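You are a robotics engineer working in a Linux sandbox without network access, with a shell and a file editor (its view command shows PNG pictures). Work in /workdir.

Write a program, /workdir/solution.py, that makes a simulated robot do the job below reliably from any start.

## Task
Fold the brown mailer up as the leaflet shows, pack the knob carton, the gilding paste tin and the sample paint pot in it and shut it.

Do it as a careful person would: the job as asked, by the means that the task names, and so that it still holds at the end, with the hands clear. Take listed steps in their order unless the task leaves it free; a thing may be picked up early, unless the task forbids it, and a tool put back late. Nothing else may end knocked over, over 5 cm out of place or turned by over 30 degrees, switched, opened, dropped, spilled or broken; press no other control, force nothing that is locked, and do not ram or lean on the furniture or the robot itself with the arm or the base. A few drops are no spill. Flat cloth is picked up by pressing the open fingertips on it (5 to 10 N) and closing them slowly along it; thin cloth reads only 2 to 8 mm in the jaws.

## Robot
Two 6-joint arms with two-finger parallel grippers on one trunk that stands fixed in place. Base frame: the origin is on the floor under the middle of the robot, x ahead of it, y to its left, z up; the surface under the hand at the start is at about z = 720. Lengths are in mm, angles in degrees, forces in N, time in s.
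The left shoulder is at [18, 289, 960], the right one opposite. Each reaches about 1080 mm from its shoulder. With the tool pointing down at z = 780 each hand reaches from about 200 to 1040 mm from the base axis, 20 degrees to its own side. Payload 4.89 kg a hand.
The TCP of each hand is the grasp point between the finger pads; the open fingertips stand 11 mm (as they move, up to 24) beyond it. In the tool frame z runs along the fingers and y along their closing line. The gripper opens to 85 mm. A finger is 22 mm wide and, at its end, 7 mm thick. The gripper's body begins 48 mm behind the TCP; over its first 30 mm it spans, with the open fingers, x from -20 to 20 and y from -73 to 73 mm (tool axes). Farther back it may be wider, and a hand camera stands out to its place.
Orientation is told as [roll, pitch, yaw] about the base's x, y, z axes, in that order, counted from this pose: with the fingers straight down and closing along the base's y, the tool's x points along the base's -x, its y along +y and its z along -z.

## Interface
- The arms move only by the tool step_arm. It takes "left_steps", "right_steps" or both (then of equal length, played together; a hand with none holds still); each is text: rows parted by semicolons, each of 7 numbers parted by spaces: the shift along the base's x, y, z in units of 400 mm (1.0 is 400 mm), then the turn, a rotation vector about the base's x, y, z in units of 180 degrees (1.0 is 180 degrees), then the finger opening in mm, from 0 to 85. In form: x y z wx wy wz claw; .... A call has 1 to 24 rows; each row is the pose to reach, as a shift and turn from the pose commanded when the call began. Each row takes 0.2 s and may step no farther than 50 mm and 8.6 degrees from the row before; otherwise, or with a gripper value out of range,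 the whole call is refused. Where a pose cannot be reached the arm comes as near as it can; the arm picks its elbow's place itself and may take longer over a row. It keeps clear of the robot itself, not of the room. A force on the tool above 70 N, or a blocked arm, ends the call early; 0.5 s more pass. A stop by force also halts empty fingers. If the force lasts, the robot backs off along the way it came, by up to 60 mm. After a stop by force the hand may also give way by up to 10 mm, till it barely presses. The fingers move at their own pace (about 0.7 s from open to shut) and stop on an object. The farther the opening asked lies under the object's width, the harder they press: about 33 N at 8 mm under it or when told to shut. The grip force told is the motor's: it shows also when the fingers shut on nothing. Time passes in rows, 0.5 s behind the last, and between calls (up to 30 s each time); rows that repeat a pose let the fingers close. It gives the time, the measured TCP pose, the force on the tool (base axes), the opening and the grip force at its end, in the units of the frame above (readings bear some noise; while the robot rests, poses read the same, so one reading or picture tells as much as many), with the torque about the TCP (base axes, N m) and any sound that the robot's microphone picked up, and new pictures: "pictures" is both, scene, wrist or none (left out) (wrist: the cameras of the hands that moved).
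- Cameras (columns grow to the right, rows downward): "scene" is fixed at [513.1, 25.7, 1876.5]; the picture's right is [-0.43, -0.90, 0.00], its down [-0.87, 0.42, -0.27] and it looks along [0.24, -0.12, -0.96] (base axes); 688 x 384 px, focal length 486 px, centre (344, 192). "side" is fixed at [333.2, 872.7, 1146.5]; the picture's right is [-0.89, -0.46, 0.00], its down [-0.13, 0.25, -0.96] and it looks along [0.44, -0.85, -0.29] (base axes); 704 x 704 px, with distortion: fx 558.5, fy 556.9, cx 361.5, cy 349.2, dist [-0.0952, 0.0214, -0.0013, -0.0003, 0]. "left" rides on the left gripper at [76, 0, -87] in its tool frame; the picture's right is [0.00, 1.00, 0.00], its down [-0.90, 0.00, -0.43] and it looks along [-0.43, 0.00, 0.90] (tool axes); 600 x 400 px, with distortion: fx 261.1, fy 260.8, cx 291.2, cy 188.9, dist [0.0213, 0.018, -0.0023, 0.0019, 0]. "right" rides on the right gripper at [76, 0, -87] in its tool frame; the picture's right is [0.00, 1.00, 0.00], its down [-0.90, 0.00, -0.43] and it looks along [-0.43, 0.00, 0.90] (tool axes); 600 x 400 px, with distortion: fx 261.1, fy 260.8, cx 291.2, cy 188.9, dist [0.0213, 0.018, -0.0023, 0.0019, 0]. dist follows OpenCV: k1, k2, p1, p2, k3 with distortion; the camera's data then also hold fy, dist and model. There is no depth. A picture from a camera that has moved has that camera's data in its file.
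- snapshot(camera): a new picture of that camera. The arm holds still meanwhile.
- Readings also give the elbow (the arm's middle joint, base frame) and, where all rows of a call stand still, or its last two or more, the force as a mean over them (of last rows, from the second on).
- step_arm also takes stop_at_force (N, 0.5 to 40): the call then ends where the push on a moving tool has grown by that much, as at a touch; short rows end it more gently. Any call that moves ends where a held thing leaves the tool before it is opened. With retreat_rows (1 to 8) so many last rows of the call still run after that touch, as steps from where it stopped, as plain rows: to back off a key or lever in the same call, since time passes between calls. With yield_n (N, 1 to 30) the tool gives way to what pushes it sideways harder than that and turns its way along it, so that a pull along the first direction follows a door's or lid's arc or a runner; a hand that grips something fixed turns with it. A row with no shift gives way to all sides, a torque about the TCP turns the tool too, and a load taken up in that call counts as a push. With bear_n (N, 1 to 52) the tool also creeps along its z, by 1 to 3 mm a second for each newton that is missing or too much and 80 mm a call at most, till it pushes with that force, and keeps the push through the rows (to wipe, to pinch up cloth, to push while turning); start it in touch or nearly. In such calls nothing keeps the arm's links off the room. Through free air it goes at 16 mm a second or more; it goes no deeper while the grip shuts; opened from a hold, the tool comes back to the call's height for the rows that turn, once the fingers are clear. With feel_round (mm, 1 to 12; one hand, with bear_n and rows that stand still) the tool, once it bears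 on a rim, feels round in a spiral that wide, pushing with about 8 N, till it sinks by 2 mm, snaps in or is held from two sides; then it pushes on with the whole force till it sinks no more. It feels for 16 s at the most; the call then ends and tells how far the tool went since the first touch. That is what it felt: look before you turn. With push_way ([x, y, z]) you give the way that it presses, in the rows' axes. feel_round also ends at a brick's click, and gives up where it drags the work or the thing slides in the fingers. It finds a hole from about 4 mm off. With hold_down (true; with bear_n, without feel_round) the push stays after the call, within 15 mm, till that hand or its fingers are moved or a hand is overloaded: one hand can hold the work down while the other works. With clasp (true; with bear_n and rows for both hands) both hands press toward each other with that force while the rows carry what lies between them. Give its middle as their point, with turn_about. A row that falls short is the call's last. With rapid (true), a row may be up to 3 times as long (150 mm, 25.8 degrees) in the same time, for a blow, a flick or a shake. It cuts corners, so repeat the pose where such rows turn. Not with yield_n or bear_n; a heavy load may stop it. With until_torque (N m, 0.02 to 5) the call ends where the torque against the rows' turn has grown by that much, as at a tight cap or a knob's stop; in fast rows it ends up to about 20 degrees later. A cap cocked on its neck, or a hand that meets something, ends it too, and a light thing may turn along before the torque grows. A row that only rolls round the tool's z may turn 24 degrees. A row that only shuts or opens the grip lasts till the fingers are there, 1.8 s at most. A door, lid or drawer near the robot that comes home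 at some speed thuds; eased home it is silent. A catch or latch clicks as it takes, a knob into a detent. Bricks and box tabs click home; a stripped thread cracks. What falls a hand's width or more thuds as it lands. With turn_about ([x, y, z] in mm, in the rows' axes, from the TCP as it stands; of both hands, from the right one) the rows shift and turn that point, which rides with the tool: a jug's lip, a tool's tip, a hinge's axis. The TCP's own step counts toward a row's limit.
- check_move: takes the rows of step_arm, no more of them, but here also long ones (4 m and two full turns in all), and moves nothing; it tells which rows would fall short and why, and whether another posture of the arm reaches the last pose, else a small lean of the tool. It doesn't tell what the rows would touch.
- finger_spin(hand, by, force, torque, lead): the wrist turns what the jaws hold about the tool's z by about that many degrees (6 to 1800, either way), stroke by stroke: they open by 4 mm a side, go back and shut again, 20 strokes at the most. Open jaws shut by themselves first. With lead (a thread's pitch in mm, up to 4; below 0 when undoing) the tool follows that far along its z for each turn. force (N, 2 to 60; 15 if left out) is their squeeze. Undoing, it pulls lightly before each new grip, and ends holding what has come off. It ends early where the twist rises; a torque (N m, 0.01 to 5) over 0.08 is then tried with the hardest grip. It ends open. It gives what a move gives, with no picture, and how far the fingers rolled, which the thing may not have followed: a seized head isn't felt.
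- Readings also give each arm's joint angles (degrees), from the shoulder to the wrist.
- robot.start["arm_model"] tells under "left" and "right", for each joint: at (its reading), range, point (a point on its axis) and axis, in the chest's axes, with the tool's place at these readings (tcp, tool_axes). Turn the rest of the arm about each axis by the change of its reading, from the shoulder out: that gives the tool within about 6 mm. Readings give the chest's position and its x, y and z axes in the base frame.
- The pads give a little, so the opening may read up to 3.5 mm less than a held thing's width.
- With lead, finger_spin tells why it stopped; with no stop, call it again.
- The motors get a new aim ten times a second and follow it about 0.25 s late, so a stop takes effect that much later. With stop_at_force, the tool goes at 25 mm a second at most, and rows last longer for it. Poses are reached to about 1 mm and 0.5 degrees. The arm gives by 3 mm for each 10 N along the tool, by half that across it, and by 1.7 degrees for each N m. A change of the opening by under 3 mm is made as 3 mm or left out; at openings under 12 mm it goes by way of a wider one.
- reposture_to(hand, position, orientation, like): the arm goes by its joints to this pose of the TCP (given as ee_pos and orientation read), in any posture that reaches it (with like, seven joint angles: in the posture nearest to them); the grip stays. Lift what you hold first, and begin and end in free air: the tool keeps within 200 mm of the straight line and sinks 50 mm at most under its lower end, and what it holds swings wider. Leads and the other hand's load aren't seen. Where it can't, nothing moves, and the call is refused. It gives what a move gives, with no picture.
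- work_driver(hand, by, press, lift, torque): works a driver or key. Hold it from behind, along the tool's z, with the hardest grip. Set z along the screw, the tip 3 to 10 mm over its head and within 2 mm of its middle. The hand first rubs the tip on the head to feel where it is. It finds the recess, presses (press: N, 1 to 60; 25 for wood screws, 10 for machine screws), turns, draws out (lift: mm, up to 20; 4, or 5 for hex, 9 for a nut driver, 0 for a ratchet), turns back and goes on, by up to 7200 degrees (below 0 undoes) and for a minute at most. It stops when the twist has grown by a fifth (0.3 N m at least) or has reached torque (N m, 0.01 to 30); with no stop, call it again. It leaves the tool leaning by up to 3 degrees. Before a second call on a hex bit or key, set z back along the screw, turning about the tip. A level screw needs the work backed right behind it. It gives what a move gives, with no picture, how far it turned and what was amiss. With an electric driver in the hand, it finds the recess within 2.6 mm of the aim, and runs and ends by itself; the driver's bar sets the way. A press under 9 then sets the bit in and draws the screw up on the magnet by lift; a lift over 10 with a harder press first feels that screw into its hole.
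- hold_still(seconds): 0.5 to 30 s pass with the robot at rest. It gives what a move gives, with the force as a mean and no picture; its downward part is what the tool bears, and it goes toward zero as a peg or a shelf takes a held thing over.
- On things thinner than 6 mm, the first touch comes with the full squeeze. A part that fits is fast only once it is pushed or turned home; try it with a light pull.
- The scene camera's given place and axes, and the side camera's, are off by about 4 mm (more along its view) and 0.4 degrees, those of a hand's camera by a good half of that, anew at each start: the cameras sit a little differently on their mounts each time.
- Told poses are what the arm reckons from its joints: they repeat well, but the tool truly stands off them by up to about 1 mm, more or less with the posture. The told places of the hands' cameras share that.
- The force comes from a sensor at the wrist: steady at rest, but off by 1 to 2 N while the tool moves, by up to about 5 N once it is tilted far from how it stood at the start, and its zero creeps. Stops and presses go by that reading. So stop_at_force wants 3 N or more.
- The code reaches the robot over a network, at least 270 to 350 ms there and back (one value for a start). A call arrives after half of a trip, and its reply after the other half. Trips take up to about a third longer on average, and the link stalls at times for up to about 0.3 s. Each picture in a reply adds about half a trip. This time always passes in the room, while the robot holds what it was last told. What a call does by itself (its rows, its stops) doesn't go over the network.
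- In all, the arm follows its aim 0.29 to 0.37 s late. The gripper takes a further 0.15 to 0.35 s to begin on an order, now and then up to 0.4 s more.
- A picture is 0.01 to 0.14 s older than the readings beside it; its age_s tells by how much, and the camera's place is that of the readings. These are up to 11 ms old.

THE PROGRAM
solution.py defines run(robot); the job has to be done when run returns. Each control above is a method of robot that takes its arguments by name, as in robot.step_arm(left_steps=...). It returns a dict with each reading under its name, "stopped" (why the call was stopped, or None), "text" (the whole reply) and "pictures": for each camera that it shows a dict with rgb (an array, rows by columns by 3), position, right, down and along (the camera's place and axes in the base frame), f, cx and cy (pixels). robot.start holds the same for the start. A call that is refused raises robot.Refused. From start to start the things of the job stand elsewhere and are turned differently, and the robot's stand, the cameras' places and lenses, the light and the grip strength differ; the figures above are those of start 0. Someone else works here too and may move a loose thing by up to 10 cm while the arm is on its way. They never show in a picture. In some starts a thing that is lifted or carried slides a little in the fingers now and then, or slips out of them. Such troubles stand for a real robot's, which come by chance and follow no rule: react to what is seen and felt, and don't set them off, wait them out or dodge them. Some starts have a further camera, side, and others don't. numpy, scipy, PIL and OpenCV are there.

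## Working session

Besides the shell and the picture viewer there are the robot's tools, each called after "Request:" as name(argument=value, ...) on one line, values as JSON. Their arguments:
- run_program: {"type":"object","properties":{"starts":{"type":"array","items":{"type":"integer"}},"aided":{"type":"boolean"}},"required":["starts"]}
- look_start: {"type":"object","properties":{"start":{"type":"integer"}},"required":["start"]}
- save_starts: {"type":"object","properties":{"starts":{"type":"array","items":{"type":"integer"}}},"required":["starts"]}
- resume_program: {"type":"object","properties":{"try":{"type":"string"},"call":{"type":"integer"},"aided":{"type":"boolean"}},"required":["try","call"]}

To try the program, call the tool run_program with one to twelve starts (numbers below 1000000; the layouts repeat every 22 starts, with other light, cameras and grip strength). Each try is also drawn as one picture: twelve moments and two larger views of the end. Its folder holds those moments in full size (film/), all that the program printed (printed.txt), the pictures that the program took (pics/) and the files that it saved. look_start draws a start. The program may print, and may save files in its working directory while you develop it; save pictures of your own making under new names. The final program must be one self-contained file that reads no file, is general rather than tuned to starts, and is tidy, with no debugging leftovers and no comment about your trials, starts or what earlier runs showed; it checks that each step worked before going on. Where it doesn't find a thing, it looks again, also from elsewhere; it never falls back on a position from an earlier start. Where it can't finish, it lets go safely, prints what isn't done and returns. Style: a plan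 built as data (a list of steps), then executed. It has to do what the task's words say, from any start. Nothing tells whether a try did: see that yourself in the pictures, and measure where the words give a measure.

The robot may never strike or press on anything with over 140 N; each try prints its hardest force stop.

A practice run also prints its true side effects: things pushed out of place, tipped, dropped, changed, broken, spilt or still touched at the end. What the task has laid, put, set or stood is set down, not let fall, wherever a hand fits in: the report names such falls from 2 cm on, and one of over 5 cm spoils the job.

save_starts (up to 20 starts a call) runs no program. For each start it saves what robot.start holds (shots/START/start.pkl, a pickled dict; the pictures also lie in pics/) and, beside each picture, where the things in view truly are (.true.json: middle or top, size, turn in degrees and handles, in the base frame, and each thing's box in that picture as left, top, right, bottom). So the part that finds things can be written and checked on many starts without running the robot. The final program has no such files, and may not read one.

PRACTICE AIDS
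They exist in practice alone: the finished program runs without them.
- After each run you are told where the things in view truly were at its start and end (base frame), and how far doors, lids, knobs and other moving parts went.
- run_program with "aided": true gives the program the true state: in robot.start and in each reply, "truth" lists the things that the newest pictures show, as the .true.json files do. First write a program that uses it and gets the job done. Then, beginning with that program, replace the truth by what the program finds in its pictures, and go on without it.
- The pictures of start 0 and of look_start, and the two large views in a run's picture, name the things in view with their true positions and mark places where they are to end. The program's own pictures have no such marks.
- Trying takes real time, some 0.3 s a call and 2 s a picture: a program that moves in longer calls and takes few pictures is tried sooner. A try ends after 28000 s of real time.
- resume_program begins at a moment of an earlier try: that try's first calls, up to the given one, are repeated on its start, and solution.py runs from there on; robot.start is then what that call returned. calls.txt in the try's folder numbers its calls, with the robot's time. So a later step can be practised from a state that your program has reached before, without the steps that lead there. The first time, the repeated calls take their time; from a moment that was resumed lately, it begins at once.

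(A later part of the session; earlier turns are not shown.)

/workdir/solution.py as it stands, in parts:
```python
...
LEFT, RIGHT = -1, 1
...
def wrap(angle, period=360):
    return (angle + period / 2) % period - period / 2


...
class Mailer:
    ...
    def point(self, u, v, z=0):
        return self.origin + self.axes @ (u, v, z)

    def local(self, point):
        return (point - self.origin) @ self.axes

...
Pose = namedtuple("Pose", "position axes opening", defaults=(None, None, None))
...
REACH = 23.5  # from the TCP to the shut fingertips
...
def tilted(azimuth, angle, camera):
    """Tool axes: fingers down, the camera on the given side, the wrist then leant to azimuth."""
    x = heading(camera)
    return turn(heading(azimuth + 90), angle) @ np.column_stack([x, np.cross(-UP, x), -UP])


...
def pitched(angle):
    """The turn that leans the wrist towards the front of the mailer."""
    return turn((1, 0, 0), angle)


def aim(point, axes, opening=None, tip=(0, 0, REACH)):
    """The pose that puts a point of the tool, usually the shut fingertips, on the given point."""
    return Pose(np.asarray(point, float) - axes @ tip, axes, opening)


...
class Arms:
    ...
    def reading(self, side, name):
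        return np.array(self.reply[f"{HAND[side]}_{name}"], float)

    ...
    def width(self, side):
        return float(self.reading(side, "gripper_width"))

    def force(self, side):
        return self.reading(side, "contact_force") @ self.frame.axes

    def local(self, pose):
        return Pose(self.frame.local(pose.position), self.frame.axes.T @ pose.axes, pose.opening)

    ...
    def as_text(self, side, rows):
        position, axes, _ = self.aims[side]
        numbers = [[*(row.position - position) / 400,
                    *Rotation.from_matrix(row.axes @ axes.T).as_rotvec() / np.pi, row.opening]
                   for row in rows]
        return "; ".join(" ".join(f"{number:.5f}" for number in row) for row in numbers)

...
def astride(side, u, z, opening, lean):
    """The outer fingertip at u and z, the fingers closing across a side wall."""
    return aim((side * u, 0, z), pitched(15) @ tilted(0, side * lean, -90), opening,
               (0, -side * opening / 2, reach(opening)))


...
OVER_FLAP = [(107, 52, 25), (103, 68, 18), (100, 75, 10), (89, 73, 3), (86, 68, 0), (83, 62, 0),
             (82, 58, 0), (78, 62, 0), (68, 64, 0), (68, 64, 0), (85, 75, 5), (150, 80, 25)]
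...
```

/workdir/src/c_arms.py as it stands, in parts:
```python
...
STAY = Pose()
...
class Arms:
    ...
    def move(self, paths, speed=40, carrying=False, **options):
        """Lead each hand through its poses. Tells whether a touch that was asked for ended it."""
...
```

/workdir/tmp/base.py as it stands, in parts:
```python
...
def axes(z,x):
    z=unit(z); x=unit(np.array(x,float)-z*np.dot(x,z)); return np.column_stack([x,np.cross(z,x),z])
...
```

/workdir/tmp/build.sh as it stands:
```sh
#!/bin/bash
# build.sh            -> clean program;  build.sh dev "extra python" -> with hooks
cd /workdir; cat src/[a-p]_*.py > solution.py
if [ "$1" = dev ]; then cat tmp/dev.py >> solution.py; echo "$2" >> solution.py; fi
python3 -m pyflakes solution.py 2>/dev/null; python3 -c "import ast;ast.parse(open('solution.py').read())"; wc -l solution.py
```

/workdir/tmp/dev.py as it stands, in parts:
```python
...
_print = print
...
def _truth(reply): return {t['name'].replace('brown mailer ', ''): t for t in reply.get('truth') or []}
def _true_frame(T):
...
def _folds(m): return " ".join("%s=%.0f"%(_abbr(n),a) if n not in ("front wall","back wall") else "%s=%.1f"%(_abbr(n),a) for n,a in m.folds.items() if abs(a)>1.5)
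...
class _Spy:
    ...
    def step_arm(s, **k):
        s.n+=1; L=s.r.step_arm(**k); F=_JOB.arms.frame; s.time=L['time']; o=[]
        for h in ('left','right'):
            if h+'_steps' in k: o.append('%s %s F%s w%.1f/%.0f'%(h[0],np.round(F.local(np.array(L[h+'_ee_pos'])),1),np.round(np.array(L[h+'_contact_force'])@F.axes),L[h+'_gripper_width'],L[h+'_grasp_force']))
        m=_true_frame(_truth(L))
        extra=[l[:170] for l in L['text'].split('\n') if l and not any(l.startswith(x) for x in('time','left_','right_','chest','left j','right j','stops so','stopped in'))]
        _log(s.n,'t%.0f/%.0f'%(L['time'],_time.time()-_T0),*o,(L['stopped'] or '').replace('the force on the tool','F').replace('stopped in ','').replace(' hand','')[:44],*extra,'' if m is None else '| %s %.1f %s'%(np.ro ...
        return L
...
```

```bash
cd /workdir; grep -o "RESUME={411.3.*" runs/096_start164/solution.py > tmp/res164.txt; cat > tmp/x6.py <<'EOF'
def carry_out(job,step):
    arms=job.arms; F=arms.frame
    p=aim((-96,0,52),pitched(15)@tilted(180,30,180),0,(-11,0,REACH))
    arms.aims[LEFT]=Pose(F.point(*p.position),F.axes@p.axes,0)
    rows=arms.rows(LEFT,[astride(LEFT,u,z,0,lean) for u,z,lean in OVER_FLAP],8)
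    _print('rows',len(rows),[tuple(F.local(r.position+r.axes@(0,0,REACH)).round()[[0,2]]) for r in rows[:24]])
    first=0
    for last in CUTS:
        part=rows[first:last]; first=last
        L=arms.reply=arms.robot.step_arm(left_steps=arms.as_text(LEFT,part)); arms.aims[LEFT]=part[-1]
        m=_true_frame(_truth(L))
        _print(last,'L',arms.force(LEFT).round(),'R',arms.force(RIGHT).round(),F.local(arms.reading(LEFT,'ee_pos')).round(1),F.local(arms.reading(RIGHT,'ee_pos')).round(1),arms.width(RIGHT),L['stopped'],'' if m is None else (F.local(m.origin).round(1),round(wrap(m.yaw-F.yaw),1),_folds(m)))
        if L['stopped']: break
EOF
tmp/build.sh dev "FIRST=8; LAST=9; $(cat tmp/res164.txt)
CUTS=[24]
$(cat tmp/x6.py)"
```

```text
1525 solution.py
```

Request:
resume_program(try="094_start164", call=156, aided=true)

```text
start 164: the program ran to its end; ended at 417 s after 1 calls; force stops 1, the hardest at 70 N; side effects: order box right back ear is still touched; order box left inner is still touched; order box right front ear is still touched; picture: runs/098_start164/film.png
truly, at the start (base frame, mm): brown mailer middle [795.0, -91.0, 721.0], turned 33.0 degrees; knob carton middle [672.0, -382.0, 743.0], turned -117.0 degrees; brown mailer inside top [793.0, -88.0, 723.0], turned 33.0 degrees; gilding paste tin middle [748.0, -421.0, 739.0], turned -117.0 degrees; sample paint pot middle [824.0, -459.0, 745.0], turned -117.0 degrees; brown mailer tuck flap middle [659.0, 118.0, 721.0], turned to -0.0 degrees (shut 90.0, open 0.0); brown mailer lid middle [702.0, 51.0, 721.0], turned to -0.0 degrees (shut 90.0, open 0.0); brown mailer left lid wing middle [615.0, -5.0, 721.0], turned to 0.0 degrees (shut 90.0, open 0.0); brown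 mailer right lid wing middle [789.0, 108.0, 721.0], turned to 0.0 degrees (shut 90.0, open 0.0); brown mailer back wall middle [748.0, -20.0, 721.0], turned to -0.0 degrees (shut 90.0, open 0.0); brown mailer left back ear middle [653.0, -83.0, 721.0], turned to 0.0 degrees (shut 90.0, open 0.0); brown mailer right back ear middle [845.0, 42.0, 721.0], turned to 0.0 degrees (shut 90.0, open 0.0); order board middle [748.0, -421.0, 724.0], turned -117.0 degrees; brown mailer left outer wall middle [692.0, -158.0, 721.0], turned to -0.0 degrees (shut 90.0, open 0.0); brown mailer left wall top middle [665.0, -176.0, 721.0], turned to 0.0 degrees (shut 90.0, open 0.0); brown mailer right outer wall middle [897.0, -25.0, 721.0], turned to -0.0 degrees (shut 90.0, open 0.0)
truly, at the end (base frame, mm): brown mailer middle [552.0, 2.0, 721.0], turned -89.0 degrees; knob carton middle [672.0, -382.0, 743.0], turned -117.0 degrees; brown mailer inside top [556.0, 3.0, 723.0], turned -89.0 degrees; gilding paste tin middle [748.0, -421.0, 739.0], turned -117.0 degrees; sample paint pot middle [824.0, -459.0, 745.0], turned -117.0 degrees; brown mailer left inner wall middle [551.0, 75.0, 808.0], turned to 24.4 degrees (shut 90.0, open 0.0); brown mailer left wall top middle [551.0, 94.0, 783.0], turned to 15.6 degrees (shut 90.0, open 0.0); brown mailer right back ear middle [584.0, -85.0, 749.0], turned to 95.7 degrees (shut 90.0, open 0.0); brown mailer right front ear middle [522.0, -86.0, 749.0], turned to 94.5 degrees (shut 90.0, open 0.0); brown mailer right outer wall middle [553.0, -112.0, 742.0], turned to 44.3 degrees (shut 90.0, open 0.0); brown mailer right wall top middle [554.0, -135.0, 765.0], turned to 0.2 degrees (shut 90.0, open 0.0); brown mailer left lid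 wing middle [607.0, 106.0, 835.0], turned to -1.4 degrees (shut 90.0, open 0.0); brown mailer left outer wall middle [551.0, 96.0, 751.0], turned to 90.4 degrees (shut 90.0, open 0.0); brown mailer right inner wall middle [554.0, -149.0, 793.0], turned to 19.9 degrees (shut 90.0, open 0.0); brown mailer left front ear middle [520.0, 92.0, 749.0], turned to 90.0 degrees (shut 90.0, open 0.0); brown mailer right lid wing middle [609.0, -100.0, 835.0], turned to -0.4 degrees (shut 90.0, open 0.0)
truly, parts that move: brown mailer tuck flap turns from 90 (shut) to 0 (open) degrees: -0 at the start, -0 to -0 on the way, -0 at the end; brown mailer lid turns from 90 (shut) to 0 (open) degrees: -0 at the start, -0 to -0 on the way, -0 at the end; brown mailer left lid wing turns from 90 (shut) to 0 (open) degrees: 0 at the start, -1.4 to 0 on the way, -1.4 at the end; brown mailer right lid wing turns from 90 (shut) to 0 (open) degrees: 0 at the start, -0.4 to 0 on the way, -0.4 at the end; brown mailer back wall turns from 90 (shut) to 0 (open) degrees: -0 at the start, -0 to -0 on the way, -0 at the end; brown mailer left back ear turns from 90 (shut) to 0 (open) degrees: 0 at the start, 0 to 89.5 on the way, 89.5 at the end; brown mailer right back ear turns from 90 (shut) to 0 (open) degrees: 0 at the start, 0 to 95.7 on the way, 95.7 at the end; brown mailer left outer wall turns from 90 (shut) to 0 (open) degrees: -0 at the start, -0 to 90.4 on the way, 90.4 at the end
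rows 39 [(np.float64(-106.0), np.float64(47.0)), (np.float64(-106.0), np.float64(48.0)), (np.float64(-106.0), np.float64(48.0)), (np.float64(-106.0), np.float64(48.0)), (np.float64(-106.0), np.float64(49.0)), (np.float64(-106.0), np.float64(49.0)), (np.float64(-106.0), np.float64(50.0)), (np.float64(-106.0), np.float64(50.0)), (np.float64(-107.0), np.float64(51.0)), (np.float64(-107.0), np.float64(51.0)), (np.float64(-107.0), np.float64(52.0)), (np.float64(-107.0), np.float64(52.0)), (np.float64(-106.0), np.float64(57.0)), (np.float64(-104.0), np.float64(63.0)), (np.float64(-103.0), np.float64(68.0)), (np.float64(-101.0), np.float64(71.0)), (np.float64(-100.0), np.float64(75.0)), (np.float64(-94.0), np.float64(74.0)), (np.float64(-89.0), np.float64(73.0)), (np.float64(-86.0), np.float64(68.0)), (np.float64(-83.0), np.float64(62.0)), (np.float64(-82.0), np.float64(58.0)), (np.float64(-78.0), np.float64(62.0)), (np.float64(-73.0), np.float64(63.0))]
24 L [-2. -1.  3.] R [-1. -1.  3.] [-91.7  -5.1  97.3] [87.6  2.4 61.8] 24.4 stopped in row 22 (left hand): the force on the tool passed its limit at 70 N (the readings are from after the stop); the commanded pose is now the measured one (array([2.1, 0.1, 0. ]), np.float64(-0.5), 'lfe=90 low=90 lwt=16 liw=24 rfe=94 rbe=96 row=44 riw=20')
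The mailer is folded, packed and shut.
sim 416 real 20 calls 157
```

```bash
cd /workdir; sed -i "/_print('rows'/d" tmp/x6.py; tmp/build.sh dev "FIRST=8; LAST=9; $(cat tmp/res164.txt)
CUTS=[19,20,21,22,24]
$(cat tmp/x6.py)"
```

```text
1524 solution.py
```

Request:
resume_program(try="094_start164", call=156, aided=true)

```text
start 164: the program ran to its end; ended at 421 s after 5 calls; force stops 0; side effects: order box right back ear is still touched; order box left inner is still touched; order box right front ear is still touched; picture: runs/099_start164/film.png
truly, at the start (base frame, mm): brown mailer middle [795.0, -91.0, 721.0], turned 33.0 degrees; knob carton middle [672.0, -382.0, 743.0], turned -117.0 degrees; brown mailer inside top [793.0, -88.0, 723.0], turned 33.0 degrees; gilding paste tin middle [748.0, -421.0, 739.0], turned -117.0 degrees; sample paint pot middle [824.0, -459.0, 745.0], turned -117.0 degrees; brown mailer tuck flap middle [659.0, 118.0, 721.0], turned to -0.0 degrees (shut 90.0, open 0.0); brown mailer lid middle [702.0, 51.0, 721.0], turned to -0.0 degrees (shut 90.0, open 0.0); brown mailer left lid wing middle [615.0, -5.0, 721.0], turned to 0.0 degrees (shut 90.0, open 0.0); brown mailer right lid wing middle [789.0, 108.0, 721.0], turned to 0.0 degrees (shut 90.0, open 0.0); brown mailer back wall middle [748.0, -20.0, 721.0], turned to -0.0 degrees (shut 90.0, open 0.0); brown mailer left back ear middle [653.0, -83.0, 721.0], turned to 0.0 degrees (shut 90.0, open 0.0); brown mailer right back ear middle [845.0, 42.0, 721.0], turned to 0.0 degrees (shut 90.0, open 0.0); order board middle [748.0, -421.0, 724.0], turned -117.0 degrees; brown mailer left outer wall middle [692.0, -158.0, 721.0], turned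 to -0.0 degrees (shut 90.0, open 0.0); brown mailer left wall top middle [665.0, -176.0, 721.0], turned to 0.0 degrees (shut 90.0, open 0.0); brown mailer right outer wall middle [897.0, -25.0, 721.0], turned to -0.0 degrees (shut 90.0, open 0.0)
truly, at the end (base frame, mm): brown mailer middle [551.0, 3.0, 721.0], turned -89.0 degrees; knob carton middle [672.0, -382.0, 743.0], turned -117.0 degrees; brown mailer inside top [555.0, 3.0, 723.0], turned -89.0 degrees; gilding paste tin middle [748.0, -421.0, 739.0], turned -117.0 degrees; sample paint pot middle [824.0, -459.0, 745.0], turned -117.0 degrees; brown mailer left wall top middle [550.0, 92.0, 781.0], turned to 64.7 degrees (shut 90.0, open 0.0); brown mailer left inner wall middle [550.0, 61.0, 780.0], turned to 28.7 degrees (shut 90.0, open 0.0); brown mailer right back ear middle [584.0, -84.0, 748.0], turned to 95.8 degrees (shut 90.0, open 0.0); brown mailer right front ear middle [522.0, -86.0, 748.0], turned to 94.5 degrees (shut 90.0, open 0.0); brown mailer right outer wall middle [553.0, -111.0, 742.0], turned to 44.5 degrees (shut 90.0, open 0.0); brown mailer right wall top middle [554.0, -134.0, 765.0], turned to 0.2 degrees (shut 90.0, open 0.0); brown mailer left outer wall middle [550.0, 96.0, 751.0], turned to 90.4 degrees (shut 90.0, open 0.0); brown mailer left front ear middle [519.0, 92.0, 748.0], turned to 90.2 degrees (shut 90.0, open 0.0); brown mailer right inner wall middle [554.0, -149.0, 793.0], turned to 19.9 degrees (shut 90.0, open 0.0); brown mailer left back ear middle [581.0, 93.0, 748.0], turned to 90.5 degrees (shut 90.0, open 0.0); brown mailer left lid wing middle [607.0, 107.0, 835.0], turned to -2.6 degrees (shut 90.0, open 0.0)
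truly, parts that move: brown mailer tuck flap turns from 90 (shut) to 0 (open) degrees: -0 at the start, -0 to -0 on the way, -0 at the end; brown mailer lid turns from 90 (shut) to 0 (open) degrees: -0 at the start, -0 to -0 on the way, -0 at the end; brown mailer left lid wing turns from 90 (shut) to 0 (open) degrees: 0 at the start, -5.4 to 0 on the way, -2.6 at the end; brown mailer right lid wing turns from 90 (shut) to 0 (open) degrees: 0 at the start, -0.4 to 0 on the way, -0.4 at the end; brown mailer back wall turns from 90 (shut) to 0 (open) degrees: -0 at the start, -0 to -0 on the way, -0 at the end; brown mailer left back ear turns from 90 (shut) to 0 (open) degrees: 0 at the start, 0 to 92.6 on the way, 90.5 at the end; brown mailer right back ear turns from 90 (shut) to 0 (open) degrees: 0 at the start, 0 to 95.8 on the way, 95.8 at the end; brown mailer left outer wall turns from 90 (shut) to 0 (open) degrees: -0 at the start, -0 to 90.5 on the way, 90.4 at the end
19 L [-13.  -0.   3.] R [ 3. -0. 25.] [-94.1  -5.6  97.3] [88.2  2.  60.5] 27.2 None (array([ 0.4, -0.5,  0. ]), np.float64(-0.2), 'lfe=90 lbe=90 low=90 lwt=17 liw=29 lw=-5 rfe=93 rbe=94 row=45 riw=20')
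20 L [-14.  -2.   6.] R [ 1.  0. 24.] [-89.5  -5.8  93.9] [87.5  2.1 60.6] 27.2 None (array([ 1.4, -0.6,  0. ]), np.float64(-0.2), 'lfe=90 lbe=92 low=90 lwt=24 liw=29 lw=-5 rfe=94 rbe=95 row=44 riw=20')
21 L [-11.  -2.  15.] R [ 1.  0. 24.] [-86.   -5.6  91.2] [87.2  2.2 60.5] 27.6 None (array([ 1.8, -0.6,  0. ]), np.float64(-0.2), 'lfe=90 lbe=93 low=90 lwt=52 liw=25 lw=-4 rfe=94 rbe=96 row=44 riw=20')
22 L [-13.  -3.  22.] R [ 1.  1. 24.] [-85.   -5.8  89.4] [87.1  2.2 60.6] 27.6 None (array([ 1.8, -0.6,  0. ]), np.float64(-0.2), 'lfe=90 lbe=93 low=90 lwt=64 liw=22 lw=-3 rfe=94 rbe=96 row=44 riw=20')
24 L [-4. -0.  8.] R [-0.  0. 24.] [-73.8  -5.6  89.4] [87.1  2.3 60.5] 27.6 None (array([ 1.8, -0.6,  0. ]), np.float64(-0.2), 'lfe=90 lbe=91 low=90 lwt=65 liw=28 lw=-3 rfe=94 rbe=96 row=44 riw=20')
The mailer is folded, packed and shut.
sim 421 real 31 calls 161
```

```bash
cd /workdir; cat > tmp/x7.py <<'EOF'
def carry_out(job,step):
    arms=job.arms; F=arms.frame
    p=aim((-96,0,52),pitched(15)@tilted(180,30,180),0,(-11,0,REACH))
    arms.aims[LEFT]=Pose(F.point(*p.position),F.axes@p.axes,0)
    for path,speed in PARTS:
        try: arms.move({LEFT:[STAY if r is None else astride(LEFT,r[0]+OFF,r[1],0,r[2]) for r in path]},speed)
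        except Setback as s: _print('STOP',str(s)[:60]); break
        finally:
            m=_true_frame(_truth(arms.reply))
            _print('L',arms.force(LEFT).round(),'R',arms.force(RIGHT).round(),F.local(arms.reading(LEFT,'ee_pos')).round(1),'' if m is None else '%s %s'%(F.local(m.origin).round(1)[:2],' '.join(w for w in _folds(m).split() if w[:3] in('low','lwt','liw'))))
A=[(107,52,25),(103,68,18),(100,75,10)]
Z=[(78,62,0),(68,64,0),(68,64,0),(85,75,5),(150,80,25)]
V={'old_pause':[(A+[(89,73,3)],8),([(86,68,0),(83,62,0),(82,58,0)],8),(Z,8)],
   'in85':[(A+[(85,74,3)],8),([(83,69,0),(82,63,0),(82,58,0)],3),(Z,8)],
   'in82':[(A+[(82,75,3)],8),([(81,69,0),(81,63,0),(82,58,0)],3),(Z,8)]}
EOF
cat > tmp/probe7.sh <<'EOF'
#!/bin/bash
cd /workdir; tmp/build.sh dev "FIRST=8; LAST=9; $(cat tmp/res164.txt)
$(cat tmp/x7.py)
PARTS=V['$1']; OFF=$2"
EOF
chmod +x tmp/probe7.sh; tmp/probe7.sh in85 3
```

```text
1527 solution.py
```

Request:
resume_program(try="094_start164", call=156, aided=true)

```text
start 164: the program ran to its end; ended at 423 s after 3 calls; force stops 0; side effects: order box right back ear is still touched; order box right front ear is still touched; picture: runs/100_start164/film.png
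truly, at the start (base frame, mm): brown mailer middle [795.0, -91.0, 721.0], turned 33.0 degrees; knob carton middle [672.0, -382.0, 743.0], turned -117.0 degrees; brown mailer inside top [793.0, -88.0, 723.0], turned 33.0 degrees; gilding paste tin middle [748.0, -421.0, 739.0], turned -117.0 degrees; sample paint pot middle [824.0, -459.0, 745.0], turned -117.0 degrees; brown mailer tuck flap middle [659.0, 118.0, 721.0], turned to -0.0 degrees (shut 90.0, open 0.0); brown mailer lid middle [702.0, 51.0, 721.0], turned to -0.0 degrees (shut 90.0, open 0.0); brown mailer left lid wing middle [615.0, -5.0, 721.0], turned to 0.0 degrees (shut 90.0, open 0.0); brown mailer right lid wing middle [789.0, 108.0, 721.0], turned to 0.0 degrees (shut 90.0, open 0.0); brown mailer back wall middle [748.0, -20.0, 721.0], turned to -0.0 degrees (shut 90.0, open 0.0); brown mailer left back ear middle [653.0, -83.0, 721.0], turned to 0.0 degrees (shut 90.0, open 0.0); brown mailer right back ear middle [845.0, 42.0, 721.0], turned to 0.0 degrees (shut 90.0, open 0.0); order board middle [748.0, -421.0, 724.0], turned -117.0 degrees; brown mailer left outer wall middle [692.0, -158.0, 721.0], turned to -0.0 degrees (shut 90.0, open 0.0); brown mailer left wall top middle [665.0, -176.0, 721.0], turned to 0.0 degrees (shut 90.0, open 0.0); brown mailer right outer wall middle [897.0, -25.0, 721.0], turned to -0.0 degrees (shut 90.0, open 0.0)
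truly, at the end (base frame, mm): brown mailer middle [551.0, 4.0, 721.0], turned -89.0 degrees; knob carton middle [672.0, -382.0, 743.0], turned -117.0 degrees; brown mailer inside top [555.0, 4.0, 723.0], turned -89.0 degrees; gilding paste tin middle [748.0, -421.0, 739.0], turned -117.0 degrees; sample paint pot middle [824.0, -459.0, 745.0], turned -117.0 degrees; brown mailer right back ear middle [584.0, -83.0, 748.0], turned to 94.3 degrees (shut 90.0, open 0.0); brown mailer right front ear middle [522.0, -85.0, 748.0], turned to 93.3 degrees (shut 90.0, open 0.0); brown mailer right outer wall middle [553.0, -110.0, 742.0], turned to 44.7 degrees (shut 90.0, open 0.0); brown mailer right wall top middle [554.0, -133.0, 765.0], turned to 0.2 degrees (shut 90.0, open 0.0); brown mailer right inner wall middle [554.0, -147.0, 793.0], turned to 19.9 degrees (shut 90.0, open 0.0); brown mailer right lid wing middle [609.0, -98.0, 835.0], turned to -0.4 degrees (shut 90.0, open 0.0); brown mailer left wall top middle [550.0, 95.0, 782.0], turned to 41.3 degrees (shut 90.0, open 0.0); brown mailer left lid wing middle [606.0, 108.0, 835.0], turned to -2.8 degrees (shut 90.0, open 0.0); brown mailer left outer wall middle [550.0, 97.0, 751.0], turned to 90.4 degrees (shut 90.0, open 0.0); brown mailer left inner wall middle [550.0, 68.0, 798.0], turned to 19.5 degrees (shut 90.0, open 0.0); brown mailer left front ear middle [519.0, 93.0, 748.0], turned to 90.1 degrees (shut 90.0, open 0.0)
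truly, parts that move: brown mailer tuck flap turns from 90 (shut) to 0 (open) degrees: -0 at the start, -0 to -0 on the way, -0 at the end; brown mailer lid turns from 90 (shut) to 0 (open) degrees: -0 at the start, -0 to -0 on the way, -0 at the end; brown mailer left lid wing turns from 90 (shut) to 0 (open) degrees: 0 at the start, -5.3 to 0 on the way, -2.8 at the end; brown mailer right lid wing turns from 90 (shut) to 0 (open) degrees: 0 at the start, -0.4 to 0 on the way, -0.4 at the end; brown mailer back wall turns from 90 (shut) to 0 (open) degrees: -0 at the start, -0 to -0 on the way, -0 at the end; brown mailer left back ear turns from 90 (shut) to 0 (open) degrees: 0 at the start, 0 to 90.1 on the way, 90 at the end; brown mailer right back ear turns from 90 (shut) to 0 (open) degrees: 0 at the start, 0 to 94.3 on the way, 94.3 at the end; brown mailer left outer wall turns from 90 (shut) to 0 (open) degrees: -0 at the start, -0 to 90.5 on the way, 90.4 at the end
L [-11.  -1.   3.] R [ 2.  0. 25.] [-92.1  -5.7  98.4] [ 0.1 -0.5] low=90 lwt=16 liw=30
L [-3. -3. 21.] R [-0.  0. 24.] [-85.1  -5.7  89.5] [ 0.4 -0.5] low=90 lwt=65 liw=25
L [1. 1. 1.] R [ 0.  0. 25.] [-162.9   -5.4  100.1] [ 0.4 -0.5] low=90 lwt=42 liw=20
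The mailer is folded, packed and shut.
sim 423 real 41 calls 159
```

```bash
cd /workdir; tmp/probe7.sh in85 6
```

```text
1527 solution.py
```

Request:
resume_program(try="094_start164", call=156, aided=true)

```text
start 164: the program ran to its end; ended at 423 s after 3 calls; force stops 0; side effects: order box right back ear is still touched; order box right front ear is still touched; picture: runs/101_start164/film.png
truly, at the start (base frame, mm): brown mailer middle [795.0, -91.0, 721.0], turned 33.0 degrees; knob carton middle [672.0, -382.0, 743.0], turned -117.0 degrees; brown mailer inside top [793.0, -88.0, 723.0], turned 33.0 degrees; gilding paste tin middle [748.0, -421.0, 739.0], turned -117.0 degrees; sample paint pot middle [824.0, -459.0, 745.0], turned -117.0 degrees; brown mailer tuck flap middle [659.0, 118.0, 721.0], turned to -0.0 degrees (shut 90.0, open 0.0); brown mailer lid middle [702.0, 51.0, 721.0], turned to -0.0 degrees (shut 90.0, open 0.0); brown mailer left lid wing middle [615.0, -5.0, 721.0], turned to 0.0 degrees (shut 90.0, open 0.0); brown mailer right lid wing middle [789.0, 108.0, 721.0], turned to 0.0 degrees (shut 90.0, open 0.0); brown mailer back wall middle [748.0, -20.0, 721.0], turned to -0.0 degrees (shut 90.0, open 0.0); brown mailer left back ear middle [653.0, -83.0, 721.0], turned to 0.0 degrees (shut 90.0, open 0.0); brown mailer right back ear middle [845.0, 42.0, 721.0], turned to 0.0 degrees (shut 90.0, open 0.0); order board middle [748.0, -421.0, 724.0], turned -117.0 degrees; brown mailer left outer wall middle [692.0, -158.0, 721.0], turned to -0.0 degrees (shut 90.0, open 0.0); brown mailer left wall top middle [665.0, -176.0, 721.0], turned to 0.0 degrees (shut 90.0, open 0.0); brown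 mailer right outer wall middle [897.0, -25.0, 721.0], turned to -0.0 degrees (shut 90.0, open 0.0)
truly, at the end (base frame, mm): brown mailer middle [551.0, 4.0, 721.0], turned -89.0 degrees; knob carton middle [672.0, -382.0, 743.0], turned -117.0 degrees; brown mailer inside top [555.0, 4.0, 723.0], turned -89.0 degrees; gilding paste tin middle [748.0, -421.0, 739.0], turned -117.0 degrees; sample paint pot middle [824.0, -459.0, 745.0], turned -117.0 degrees; brown mailer right back ear middle [584.0, -83.0, 748.0], turned to 93.7 degrees (shut 90.0, open 0.0); brown mailer right front ear middle [522.0, -85.0, 748.0], turned to 92.9 degrees (shut 90.0, open 0.0); brown mailer right outer wall middle [553.0, -110.0, 742.0], turned to 44.7 degrees (shut 90.0, open 0.0); brown mailer right wall top middle [554.0, -133.0, 765.0], turned to 0.2 degrees (shut 90.0, open 0.0); brown mailer right inner wall middle [554.0, -147.0, 793.0], turned to 19.9 degrees (shut 90.0, open 0.0); brown mailer right lid wing middle [609.0, -98.0, 835.0], turned to -0.4 degrees (shut 90.0, open 0.0); brown mailer left wall top middle [550.0, 95.0, 782.0], turned to 46.0 degrees (shut 90.0, open 0.0); brown mailer left lid wing middle [606.0, 108.0, 835.0], turned to -2.7 degrees (shut 90.0, open 0.0); brown mailer left outer wall middle [550.0, 98.0, 751.0], turned to 89.9 degrees (shut 90.0, open 0.0); brown mailer back wall middle [607.0, 5.0, 751.0], turned to 91.7 degrees (shut 90.0, open 0.0); brown mailer left inner wall middle [550.0, 66.0, 795.0], turned to 21.5 degrees (shut 90.0, open 0.0)
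truly, parts that move: brown mailer tuck flap turns from 90 (shut) to 0 (open) degrees: -0 at the start, -0 to -0 on the way, -0 at the end; brown mailer lid turns from 90 (shut) to 0 (open) degrees: -0 at the start, -0 to -0 on the way, -0 at the end; brown mailer left lid wing turns from 90 (shut) to 0 (open) degrees: 0 at the start, -5.3 to 0 on the way, -2.7 at the end; brown mailer right lid wing turns from 90 (shut) to 0 (open) degrees: 0 at the start, -0.4 to 0 on the way, -0.4 at the end; brown mailer back wall turns from 90 (shut) to 0 (open) degrees: -0 at the start, -0 to 91.7 on the way, 91.7 at the end; brown mailer left back ear turns from 90 (shut) to 0 (open) degrees: 0 at the start, 0 to 90 on the way, 89.5 at the end; brown mailer right back ear turns from 90 (shut) to 0 (open) degrees: 0 at the start, 0 to 93.7 on the way, 93.7 at the end; brown mailer left outer wall turns from 90 (shut) to 0 (open) degrees: -0 at the start, -0 to 90.4 on the way, 89.9 at the end
L [-8.  1.  2.] R [ 0. -0. 25.] [-94.3  -5.8  97.4] [ 0.1 -0.9] low=90 lwt=12 liw=30
L [-0. -4. 20.] R [-1.  1. 24.] [-86.9  -6.   89.4] [ 0.1 -0.5] low=90 lwt=68 liw=22
L [1. 1. 1.] R [-1.  1. 24.] [-166.1   -5.4  100. ] [ 0.4 -0.5] low=90 lwt=46 liw=22
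The mailer is folded, packed and shut.
sim 423 real 35 calls 159
```

```bash
cd /workdir; tmp/probe7.sh in85 -3
```

```text
1527 solution.py
```

Request:
resume_program(try="094_start164", call=156, aided=true)

```text
start 164: the program ran to its end; ended at 424 s after 4 calls; force stops 0; side effects: none; picture: runs/102_start164/film.png
truly, at the start (base frame, mm): brown mailer middle [795.0, -91.0, 721.0], turned 33.0 degrees; knob carton middle [672.0, -382.0, 743.0], turned -117.0 degrees; brown mailer inside top [793.0, -88.0, 723.0], turned 33.0 degrees; gilding paste tin middle [748.0, -421.0, 739.0], turned -117.0 degrees; sample paint pot middle [824.0, -459.0, 745.0], turned -117.0 degrees; brown mailer tuck flap middle [659.0, 118.0, 721.0], turned to -0.0 degrees (shut 90.0, open 0.0); brown mailer lid middle [702.0, 51.0, 721.0], turned to -0.0 degrees (shut 90.0, open 0.0); brown mailer left lid wing middle [615.0, -5.0, 721.0], turned to 0.0 degrees (shut 90.0, open 0.0); brown mailer right lid wing middle [789.0, 108.0, 721.0], turned to 0.0 degrees (shut 90.0, open 0.0); brown mailer back wall middle [748.0, -20.0, 721.0], turned to -0.0 degrees (shut 90.0, open 0.0); brown mailer left back ear middle [653.0, -83.0, 721.0], turned to 0.0 degrees (shut 90.0, open 0.0); brown mailer right back ear middle [845.0, 42.0, 721.0], turned to 0.0 degrees (shut 90.0, open 0.0); order board middle [748.0, -421.0, 724.0], turned -117.0 degrees; brown mailer left outer wall middle [692.0, -158.0, 721.0], turned to -0.0 degrees (shut 90.0, open 0.0); brown mailer left wall top middle [665.0, -176.0, 721.0], turned to 0.0 degrees (shut 90.0, open 0.0); brown mailer right outer wall middle [897.0, -25.0, 721.0], turned to -0.0 degrees (shut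 90.0, open 0.0)
truly, at the end (base frame, mm): brown mailer middle [556.0, -52.0, 721.0], turned -84.0 degrees; knob carton middle [672.0, -382.0, 743.0], turned -117.0 degrees; brown mailer inside top [560.0, -51.0, 723.0], turned -84.0 degrees; gilding paste tin middle [748.0, -421.0, 739.0], turned -117.0 degrees; sample paint pot middle [824.0, -459.0, 745.0], turned -117.0 degrees; brown mailer front wall middle [490.0, -59.0, 749.0], turned to 70.6 degrees (shut 90.0, open 0.0); brown mailer right front ear middle [523.0, -148.0, 756.0], turned to 85.1 degrees (shut 90.0, open 0.0); brown mailer left inner wall middle [541.0, 92.0, 798.0], turned to 18.7 degrees (shut 90.0, open 0.0); brown mailer right back ear middle [612.0, -139.0, 757.0], turned to 83.9 degrees (shut 90.0, open 0.0); brown mailer back wall middle [625.0, -45.0, 748.0], turned to 63.9 degrees (shut 90.0, open 0.0); brown mailer right outer wall middle [568.0, -166.0, 741.0], turned to 43.1 degrees (shut 90.0, open 0.0); brown mailer left wall top middle [542.0, 81.0, 769.0], turned to 1.4 degrees (shut 90.0, open 0.0); brown mailer right wall top middle [570.0, -189.0, 764.0], turned to 0.2 degrees (shut 90.0, open 0.0); brown mailer right inner wall middle [572.0, -204.0, 791.0], turned to 19.9 degrees (shut 90.0, open 0.0); brown mailer left outer wall middle [544.0, 60.0, 744.0], turned to 49.7 degrees (shut 90.0, open 0.0); brown mailer lid middle [662.0, -41.0, 823.0], turned to -0.8 degrees (shut 90.0, open 0.0)
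truly, parts that move: brown mailer tuck flap turns from 90 (shut) to 0 (open) degrees: -0 at the start, -0 to -0 on the way, -0 at the end; brown mailer lid turns from 90 (shut) to 0 (open) degrees: -0 at the start, -0.8 to -0 on the way, -0.8 at the end; brown mailer left lid wing turns from 90 (shut) to 0 (open) degrees: 0 at the start, -6.3 to 0 on the way, -6.3 at the end; brown mailer right lid wing turns from 90 (shut) to 0 (open) degrees: 0 at the start, -0.4 to 0 on the way, -0.4 at the end; brown mailer back wall turns from 90 (shut) to 0 (open) degrees: -0 at the start, -0 to 64.7 on the way, 63.9 at the end; brown mailer left back ear turns from 90 (shut) to 0 (open) degrees: 0 at the start, 0 to 93.3 on the way, 87.8 at the end; brown mailer right back ear turns from 90 (shut) to 0 (open) degrees: 0 at the start, 0 to 120.4 on the way, 83.9 at the end; brown mailer left outer wall turns from 90 (shut) to 0 (open) degrees: -0 at the start, -0 to 90.6 on the way, 49.7 at the end
L [-15.  -1.   4.] R [ 3.  1. 25.] [-87.4  -5.9  98.1] [11.4 -0.1] low=91 lwt=12 liw=17
L [-9. -2.  9.] R [-1.  1. 20.] [-81.8  -6.1  84.5] [22.1  0.1] low=90 lwt=11 liw=20
L [-0.  1.  1.] R [-1.  0. -1.] [-157.2   -5.6  100.6] [56.5  2.9] low=50 liw=19
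The mailer is folded, packed and shut.
sim 424 real 35 calls 160
```

```bash
cd /workdir; tmp/probe7.sh in85 0
```

```text
1527 solution.py
```

Request:
resume_program(try="092_start153", call=158, aided=true)

```text
start 153: the program ran to its end; ended at 434 s after 3 calls; force stops 0; side effects: order box right back ear is still touched; order box right front ear is still touched; picture: runs/103_start153/film.png
truly, at the start (base frame, mm): brown mailer middle [765.0, -80.0, 721.0], turned -143.0 degrees; knob carton middle [721.0, -390.0, 743.0], turned -144.0 degrees; brown mailer inside top [768.0, -83.0, 723.0], turned -143.0 degrees; gilding paste tin middle [771.0, -459.0, 739.0], turned -144.0 degrees; sample paint pot middle [821.0, -528.0, 745.0], turned -144.0 degrees; brown mailer front wall middle [715.0, -12.0, 721.0], turned to 0.0 degrees (shut 90.0, open 0.0); brown mailer right front ear middle [623.0, -81.0, 721.0], turned to -0.0 degrees (shut 90.0, open 0.0); brown mailer left front ear middle [808.0, 56.0, 721.0], turned to -0.0 degrees (shut 90.0, open 0.0); order board middle [771.0, -459.0, 724.0], turned -144.0 degrees; brown mailer right outer wall middle [667.0, -153.0, 721.0], turned to -0.0 degrees (shut 90.0, open 0.0); brown mailer right wall top middle [641.0, -172.0, 721.0], turned to 0.0 degrees (shut 90.0, open 0.0); brown mailer left outer wall middle [864.0, -7.0, 721.0], turned to -0.0 degrees (shut 90.0, open 0.0); brown mailer right inner wall middle [615.0, -191.0, 721.0], turned to 0.0 degrees (shut 90.0, open 0.0); brown mailer left wall top middle [890.0, 12.0, 721.0], turned to 0.0 degrees (shut 90.0, open 0.0); brown mailer back wall middle [816.0, -149.0, 721.0], turned to -0.0 degrees (shut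 90.0, open 0.0); brown mailer left inner wall middle [916.0, 31.0, 721.0], turned to 0.0 degrees (shut 90.0, open 0.0)
truly, at the end (base frame, mm): brown mailer middle [542.0, 3.0, 721.0], turned -88.0 degrees; knob carton middle [721.0, -390.0, 743.0], turned -144.0 degrees; brown mailer inside top [546.0, 3.0, 723.0], turned -88.0 degrees; gilding paste tin middle [771.0, -459.0, 739.0], turned -144.0 degrees; sample paint pot middle [821.0, -528.0, 745.0], turned -144.0 degrees; brown mailer right back ear middle [576.0, -84.0, 748.0], turned to 94.6 degrees (shut 90.0, open 0.0); brown mailer right front ear middle [515.0, -87.0, 748.0], turned to 93.2 degrees (shut 90.0, open 0.0); brown mailer right outer wall middle [546.0, -111.0, 742.0], turned to 44.9 degrees (shut 90.0, open 0.0); brown mailer right wall top middle [547.0, -134.0, 765.0], turned to 0.3 degrees (shut 90.0, open 0.0); brown mailer right inner wall middle [547.0, -148.0, 793.0], turned to 20.7 degrees (shut 90.0, open 0.0); brown mailer right lid wing middle [601.0, -99.0, 835.0], turned to 0.0 degrees (shut 90.0, open 0.0); brown mailer left wall top middle [539.0, 93.0, 782.0], turned to 41.0 degrees (shut 90.0, open 0.0); brown mailer left lid wing middle [595.0, 108.0, 835.0], turned to -2.8 degrees (shut 90.0, open 0.0); brown mailer left outer wall middle [539.0, 96.0, 751.0], turned to 90.2 degrees (shut 90.0, open 0.0); brown mailer left inner wall middle [540.0, 66.0, 798.0], turned to 20.8 degrees (shut 90.0, open 0.0); brown mailer back wall middle [598.0, 5.0, 751.0], turned to 91.7 degrees (shut 90.0, open 0.0)
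truly, parts that move: brown mailer front wall turns from 90 (shut) to 0 (open) degrees: 0 at the start, 0 to 132.7 on the way, 92.4 at the end; brown mailer right front ear turns from 90 (shut) to 0 (open) degrees: -0 at the start, -0 to 164.8 on the way, 93.2 at the end; brown mailer left front ear turns from 90 (shut) to 0 (open) degrees: -0 at the start, -0 to 162.7 on the way, 90.2 at the end; brown mailer right outer wall turns from 90 (shut) to 0 (open) degrees: -0 at the start, -0 to 92.7 on the way, 44.9 at the end; brown mailer right wall top turns from 90 (shut) to 0 (open) degrees: 0 at the start, -0.9 to 5.6 on the way, 0.3 at the end; brown mailer left outer wall turns from 90 (shut) to 0 (open) degrees: -0 at the start, -0.1 to 91.2 on the way, 90.2 at the end; brown mailer right inner wall turns from 90 (shut) to 0 (open) degrees: 0 at the start, 0 to 52.3 on the way, 20.7 at the end; brown mailer left wall top turns from 90 (shut) to 0 (open) degrees: 0 at the start, -0.3 to 66 on the way, 41 at the end
L [-10.  -0.   3.] R [ 1.  0. 24.] [-89.7  -5.9  98.2] [ 0.8 -1.7] low=90 lwt=18 liw=30
L [-1. -2. 19.] R [-0.  2. 24.] [-81.9  -5.6  88.9] [ 0.8 -1.7] low=90 lwt=66 liw=28
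L [0. 1. 0.] R [ 1.  0. 24.] [-160.1   -4.9  100.7] [ 0.7 -1.6] low=90 lwt=41 liw=21
The mailer is folded, packed and shut.
sim 434 real 1171 calls 161
```

```bash
cd /workdir; cat >> tmp/x7.py <<'EOF'
V['out']=[(A,8),([(90,74,3),(88,69,0),(87,63,0),(86,58,0)],3),([(80,61,0)]+Z[1:],8)]
EOF
tmp/probe7.sh out 4
```

```text
1528 solution.py
```

Request:
resume_program(try="092_start153", call=158, aided=true)

```text
start 153: the program ran to its end; ended at 435 s after 3 calls; force stops 0; side effects: order box right front ear is still touched; order box lid is still touched; order box right dust is still touched; order box right back ear is still touched; picture: runs/104_start153/film.png
truly, at the start (base frame, mm): brown mailer middle [765.0, -80.0, 721.0], turned -143.0 degrees; knob carton middle [721.0, -390.0, 743.0], turned -144.0 degrees; brown mailer inside top [768.0, -83.0, 723.0], turned -143.0 degrees; gilding paste tin middle [771.0, -459.0, 739.0], turned -144.0 degrees; sample paint pot middle [821.0, -528.0, 745.0], turned -144.0 degrees; brown mailer front wall middle [715.0, -12.0, 721.0], turned to 0.0 degrees (shut 90.0, open 0.0); brown mailer right front ear middle [623.0, -81.0, 721.0], turned to -0.0 degrees (shut 90.0, open 0.0); brown mailer left front ear middle [808.0, 56.0, 721.0], turned to -0.0 degrees (shut 90.0, open 0.0); order board middle [771.0, -459.0, 724.0], turned -144.0 degrees; brown mailer right outer wall middle [667.0, -153.0, 721.0], turned to -0.0 degrees (shut 90.0, open 0.0); brown mailer right wall top middle [641.0, -172.0, 721.0], turned to 0.0 degrees (shut 90.0, open 0.0); brown mailer left outer wall middle [864.0, -7.0, 721.0], turned to -0.0 degrees (shut 90.0, open 0.0); brown mailer right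 inner wall middle [615.0, -191.0, 721.0], turned to 0.0 degrees (shut 90.0, open 0.0); brown mailer left wall top middle [890.0, 12.0, 721.0], turned to 0.0 degrees (shut 90.0, open 0.0); brown mailer back wall middle [816.0, -149.0, 721.0], turned to -0.0 degrees (shut 90.0, open 0.0); brown mailer left inner wall middle [916.0, 31.0, 721.0], turned to 0.0 degrees (shut 90.0, open 0.0)
truly, at the end (base frame, mm): brown mailer middle [542.0, 3.0, 721.0], turned -88.0 degrees; knob carton middle [721.0, -390.0, 743.0], turned -144.0 degrees; brown mailer inside top [546.0, 3.0, 723.0], turned -88.0 degrees; gilding paste tin middle [771.0, -459.0, 739.0], turned -144.0 degrees; sample paint pot middle [821.0, -528.0, 745.0], turned -144.0 degrees; brown mailer right back ear middle [576.0, -84.0, 748.0], turned to 93.8 degrees (shut 90.0, open 0.0); brown mailer right front ear middle [514.0, -86.0, 748.0], turned to 92.7 degrees (shut 90.0, open 0.0); brown mailer left inner wall middle [538.0, 127.0, 799.0], turned to 20.4 degrees (shut 90.0, open 0.0); brown mailer right outer wall middle [546.0, -111.0, 742.0], turned to 45.0 degrees (shut 90.0, open 0.0); brown mailer right wall top middle [546.0, -133.0, 765.0], turned to 0.3 degrees (shut 90.0, open 0.0); brown mailer left wall top middle [538.0, 135.0, 769.0], turned to 37.2 degrees (shut 90.0, open 0.0); brown mailer right inner wall middle [547.0, -147.0, 793.0], turned to 20.7 degrees (shut 90.0, open 0.0); brown mailer right lid wing middle [600.0, -98.0, 835.0], turned to 0.0 degrees (shut 90.0, open 0.0); brown mailer left lid wing middle [594.0, 108.0, 835.0], turned to -1.4 degrees (shut 90.0, open 0.0); brown mailer left outer wall middle [539.0, 116.0, 744.0], turned to 49.1 degrees (shut 90.0,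 open 0.0); brown mailer back wall middle [598.0, 5.0, 751.0], turned to 91.7 degrees (shut 90.0, open 0.0)
truly, parts that move: brown mailer front wall turns from 90 (shut) to 0 (open) degrees: 0 at the start, 0 to 0 on the way, 0 at the end; brown mailer right front ear turns from 90 (shut) to 0 (open) degrees: -0 at the start, -0 to 92.7 on the way, 92.7 at the end; brown mailer left front ear turns from 90 (shut) to 0 (open) degrees: -0 at the start, -0 to 89.8 on the way, 89.8 at the end; brown mailer right outer wall turns from 90 (shut) to 0 (open) degrees: -0 at the start, -0 to 45 on the way, 45 at the end; brown mailer right wall top turns from 90 (shut) to 0 (open) degrees: 0 at the start, 0 to 0.3 on the way, 0.3 at the end; brown mailer left outer wall turns from 90 (shut) to 0 (open) degrees: -0 at the start, -0 to 87.5 on the way, 49.1 at the end; brown mailer right inner wall turns from 90 (shut) to 0 (open) degrees: 0 at the start, 0 to 20.7 on the way, 20.7 at the end; brown mailer left wall top turns from 90 (shut) to 0 (open) degrees: 0 at the start, -0.2 to 72.9 on the way, 37.2 at the end
L [-1.  1.  0.] R [ 1.  1. 24.] [-108.5   -5.1   97.2] [ 0.4 -1.7] low=86 lwt=2 liw=20
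L [ 0. -2. 17.] R [ 0.  1. 23.] [-88.7  -5.3  88.3] [ 0.4 -1.7] low=87 lwt=73 liw=23
L [-0.  0. -0.] R [ 0.  1. 23.] [-164.4   -5.   101.1] [ 0.5 -1.6] low=49 lwt=37 liw=20
The mailer is folded, packed and shut.
sim 435 real 33 calls 161
```

```bash
cd /workdir; tmp/probe7.sh out 7
```

```text
1528 solution.py
```

Request:
resume_program(try="092_start153", call=158, aided=true)

```text
start 153: the program ran to its end; ended at 435 s after 3 calls; force stops 0; side effects: order box right front ear is still touched; order box lid is still touched; order box right back ear is still touched; picture: runs/105_start153/film.png
truly, at the start (base frame, mm): brown mailer middle [765.0, -80.0, 721.0], turned -143.0 degrees; knob carton middle [721.0, -390.0, 743.0], turned -144.0 degrees; brown mailer inside top [768.0, -83.0, 723.0], turned -143.0 degrees; gilding paste tin middle [771.0, -459.0, 739.0], turned -144.0 degrees; sample paint pot middle [821.0, -528.0, 745.0], turned -144.0 degrees; brown mailer front wall middle [715.0, -12.0, 721.0], turned to 0.0 degrees (shut 90.0, open 0.0); brown mailer right front ear middle [623.0, -81.0, 721.0], turned to -0.0 degrees (shut 90.0, open 0.0); brown mailer left front ear middle [808.0, 56.0, 721.0], turned to -0.0 degrees (shut 90.0, open 0.0); order board middle [771.0, -459.0, 724.0], turned -144.0 degrees; brown mailer right outer wall middle [667.0, -153.0, 721.0], turned to -0.0 degrees (shut 90.0, open 0.0); brown mailer right wall top middle [641.0, -172.0, 721.0], turned to 0.0 degrees (shut 90.0, open 0.0); brown mailer left outer wall middle [864.0, -7.0, 721.0], turned to -0.0 degrees (shut 90.0, open 0.0); brown mailer right inner wall middle [615.0, -191.0, 721.0], turned to 0.0 degrees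 (shut 90.0, open 0.0); brown mailer left wall top middle [890.0, 12.0, 721.0], turned to 0.0 degrees (shut 90.0, open 0.0); brown mailer back wall middle [816.0, -149.0, 721.0], turned to -0.0 degrees (shut 90.0, open 0.0); brown mailer left inner wall middle [916.0, 31.0, 721.0], turned to 0.0 degrees (shut 90.0, open 0.0)
truly, at the end (base frame, mm): brown mailer middle [542.0, -2.0, 721.0], turned -88.0 degrees; knob carton middle [721.0, -390.0, 743.0], turned -144.0 degrees; brown mailer inside top [546.0, -2.0, 723.0], turned -88.0 degrees; gilding paste tin middle [771.0, -459.0, 739.0], turned -144.0 degrees; sample paint pot middle [821.0, -528.0, 745.0], turned -144.0 degrees; brown mailer right back ear middle [576.0, -86.0, 748.0], turned to 99.6 degrees (shut 90.0, open 0.0); brown mailer right front ear middle [514.0, -90.0, 748.0], turned to 97.1 degrees (shut 90.0, open 0.0); brown mailer left inner wall middle [538.0, 126.0, 801.0], turned to 20.3 degrees (shut 90.0, open 0.0); brown mailer right outer wall middle [546.0, -116.0, 742.0], turned to 44.8 degrees (shut 90.0, open 0.0); brown mailer right wall top middle [547.0, -139.0, 765.0], turned to 0.3 degrees (shut 90.0, open 0.0); brown mailer left wall top middle [537.0, 130.0, 769.0], turned to 29.1 degrees (shut 90.0, open 0.0); brown mailer right inner wall middle [547.0, -153.0, 793.0], turned to 20.7 degrees (shut 90.0, open 0.0); brown mailer right lid wing middle [600.0, -103.0, 835.0], turned to 0.0 degrees (shut 90.0, open 0.0); brown mailer left lid wing middle [594.0, 103.0, 835.0], turned to -1.5 degrees (shut 90.0, open 0.0); brown mailer left outer wall middle [538.0, 110.0, 744.0], turned to 49.7 degrees (shut 90.0, open 0.0); brown mailer back wall middle [598.0, 0.0, 751.0],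 turned to 91.7 degrees (shut 90.0, open 0.0)
truly, parts that move: brown mailer front wall turns from 90 (shut) to 0 (open) degrees: 0 at the start, 0 to 0 on the way, 0 at the end; brown mailer right front ear turns from 90 (shut) to 0 (open) degrees: -0 at the start, -0 to 97.1 on the way, 97.1 at the end; brown mailer left front ear turns from 90 (shut) to 0 (open) degrees: -0 at the start, -0 to 89.9 on the way, 89.9 at the end; brown mailer right outer wall turns from 90 (shut) to 0 (open) degrees: -0 at the start, -0 to 45 on the way, 44.8 at the end; brown mailer right wall top turns from 90 (shut) to 0 (open) degrees: 0 at the start, 0 to 0.3 on the way, 0.3 at the end; brown mailer left outer wall turns from 90 (shut) to 0 (open) degrees: -0 at the start, -0 to 90.4 on the way, 49.7 at the end; brown mailer right inner wall turns from 90 (shut) to 0 (open) degrees: 0 at the start, 0 to 20.7 on the way, 20.7 at the end; brown mailer left wall top turns from 90 (shut) to 0 (open) degrees: 0 at the start, -0.2 to 29.1 on the way, 29.1 at the end
L [-1.  1.  0.] R [ 1.  1. 24.] [-111.2   -5.4   97.7] [ 0.4 -1.7] low=83 lwt=2 liw=21
L [-7. -2. 23.] R [ 0.  1. 23.] [-93.7  -4.8  91.5] [ 0.4 -1.7] low=90 lwt=19 liw=37
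L [-0.  1.  0.] R [ 2.  1. 24.] [-167.1   -4.8  100.5] [ 5.7 -2. ] low=50 lwt=29 liw=20
The mailer is folded, packed and shut.
sim 434 real 32 calls 161
```

```bash
cd /workdir; tmp/probe7.sh out -3
```

```text
1528 solution.py
```

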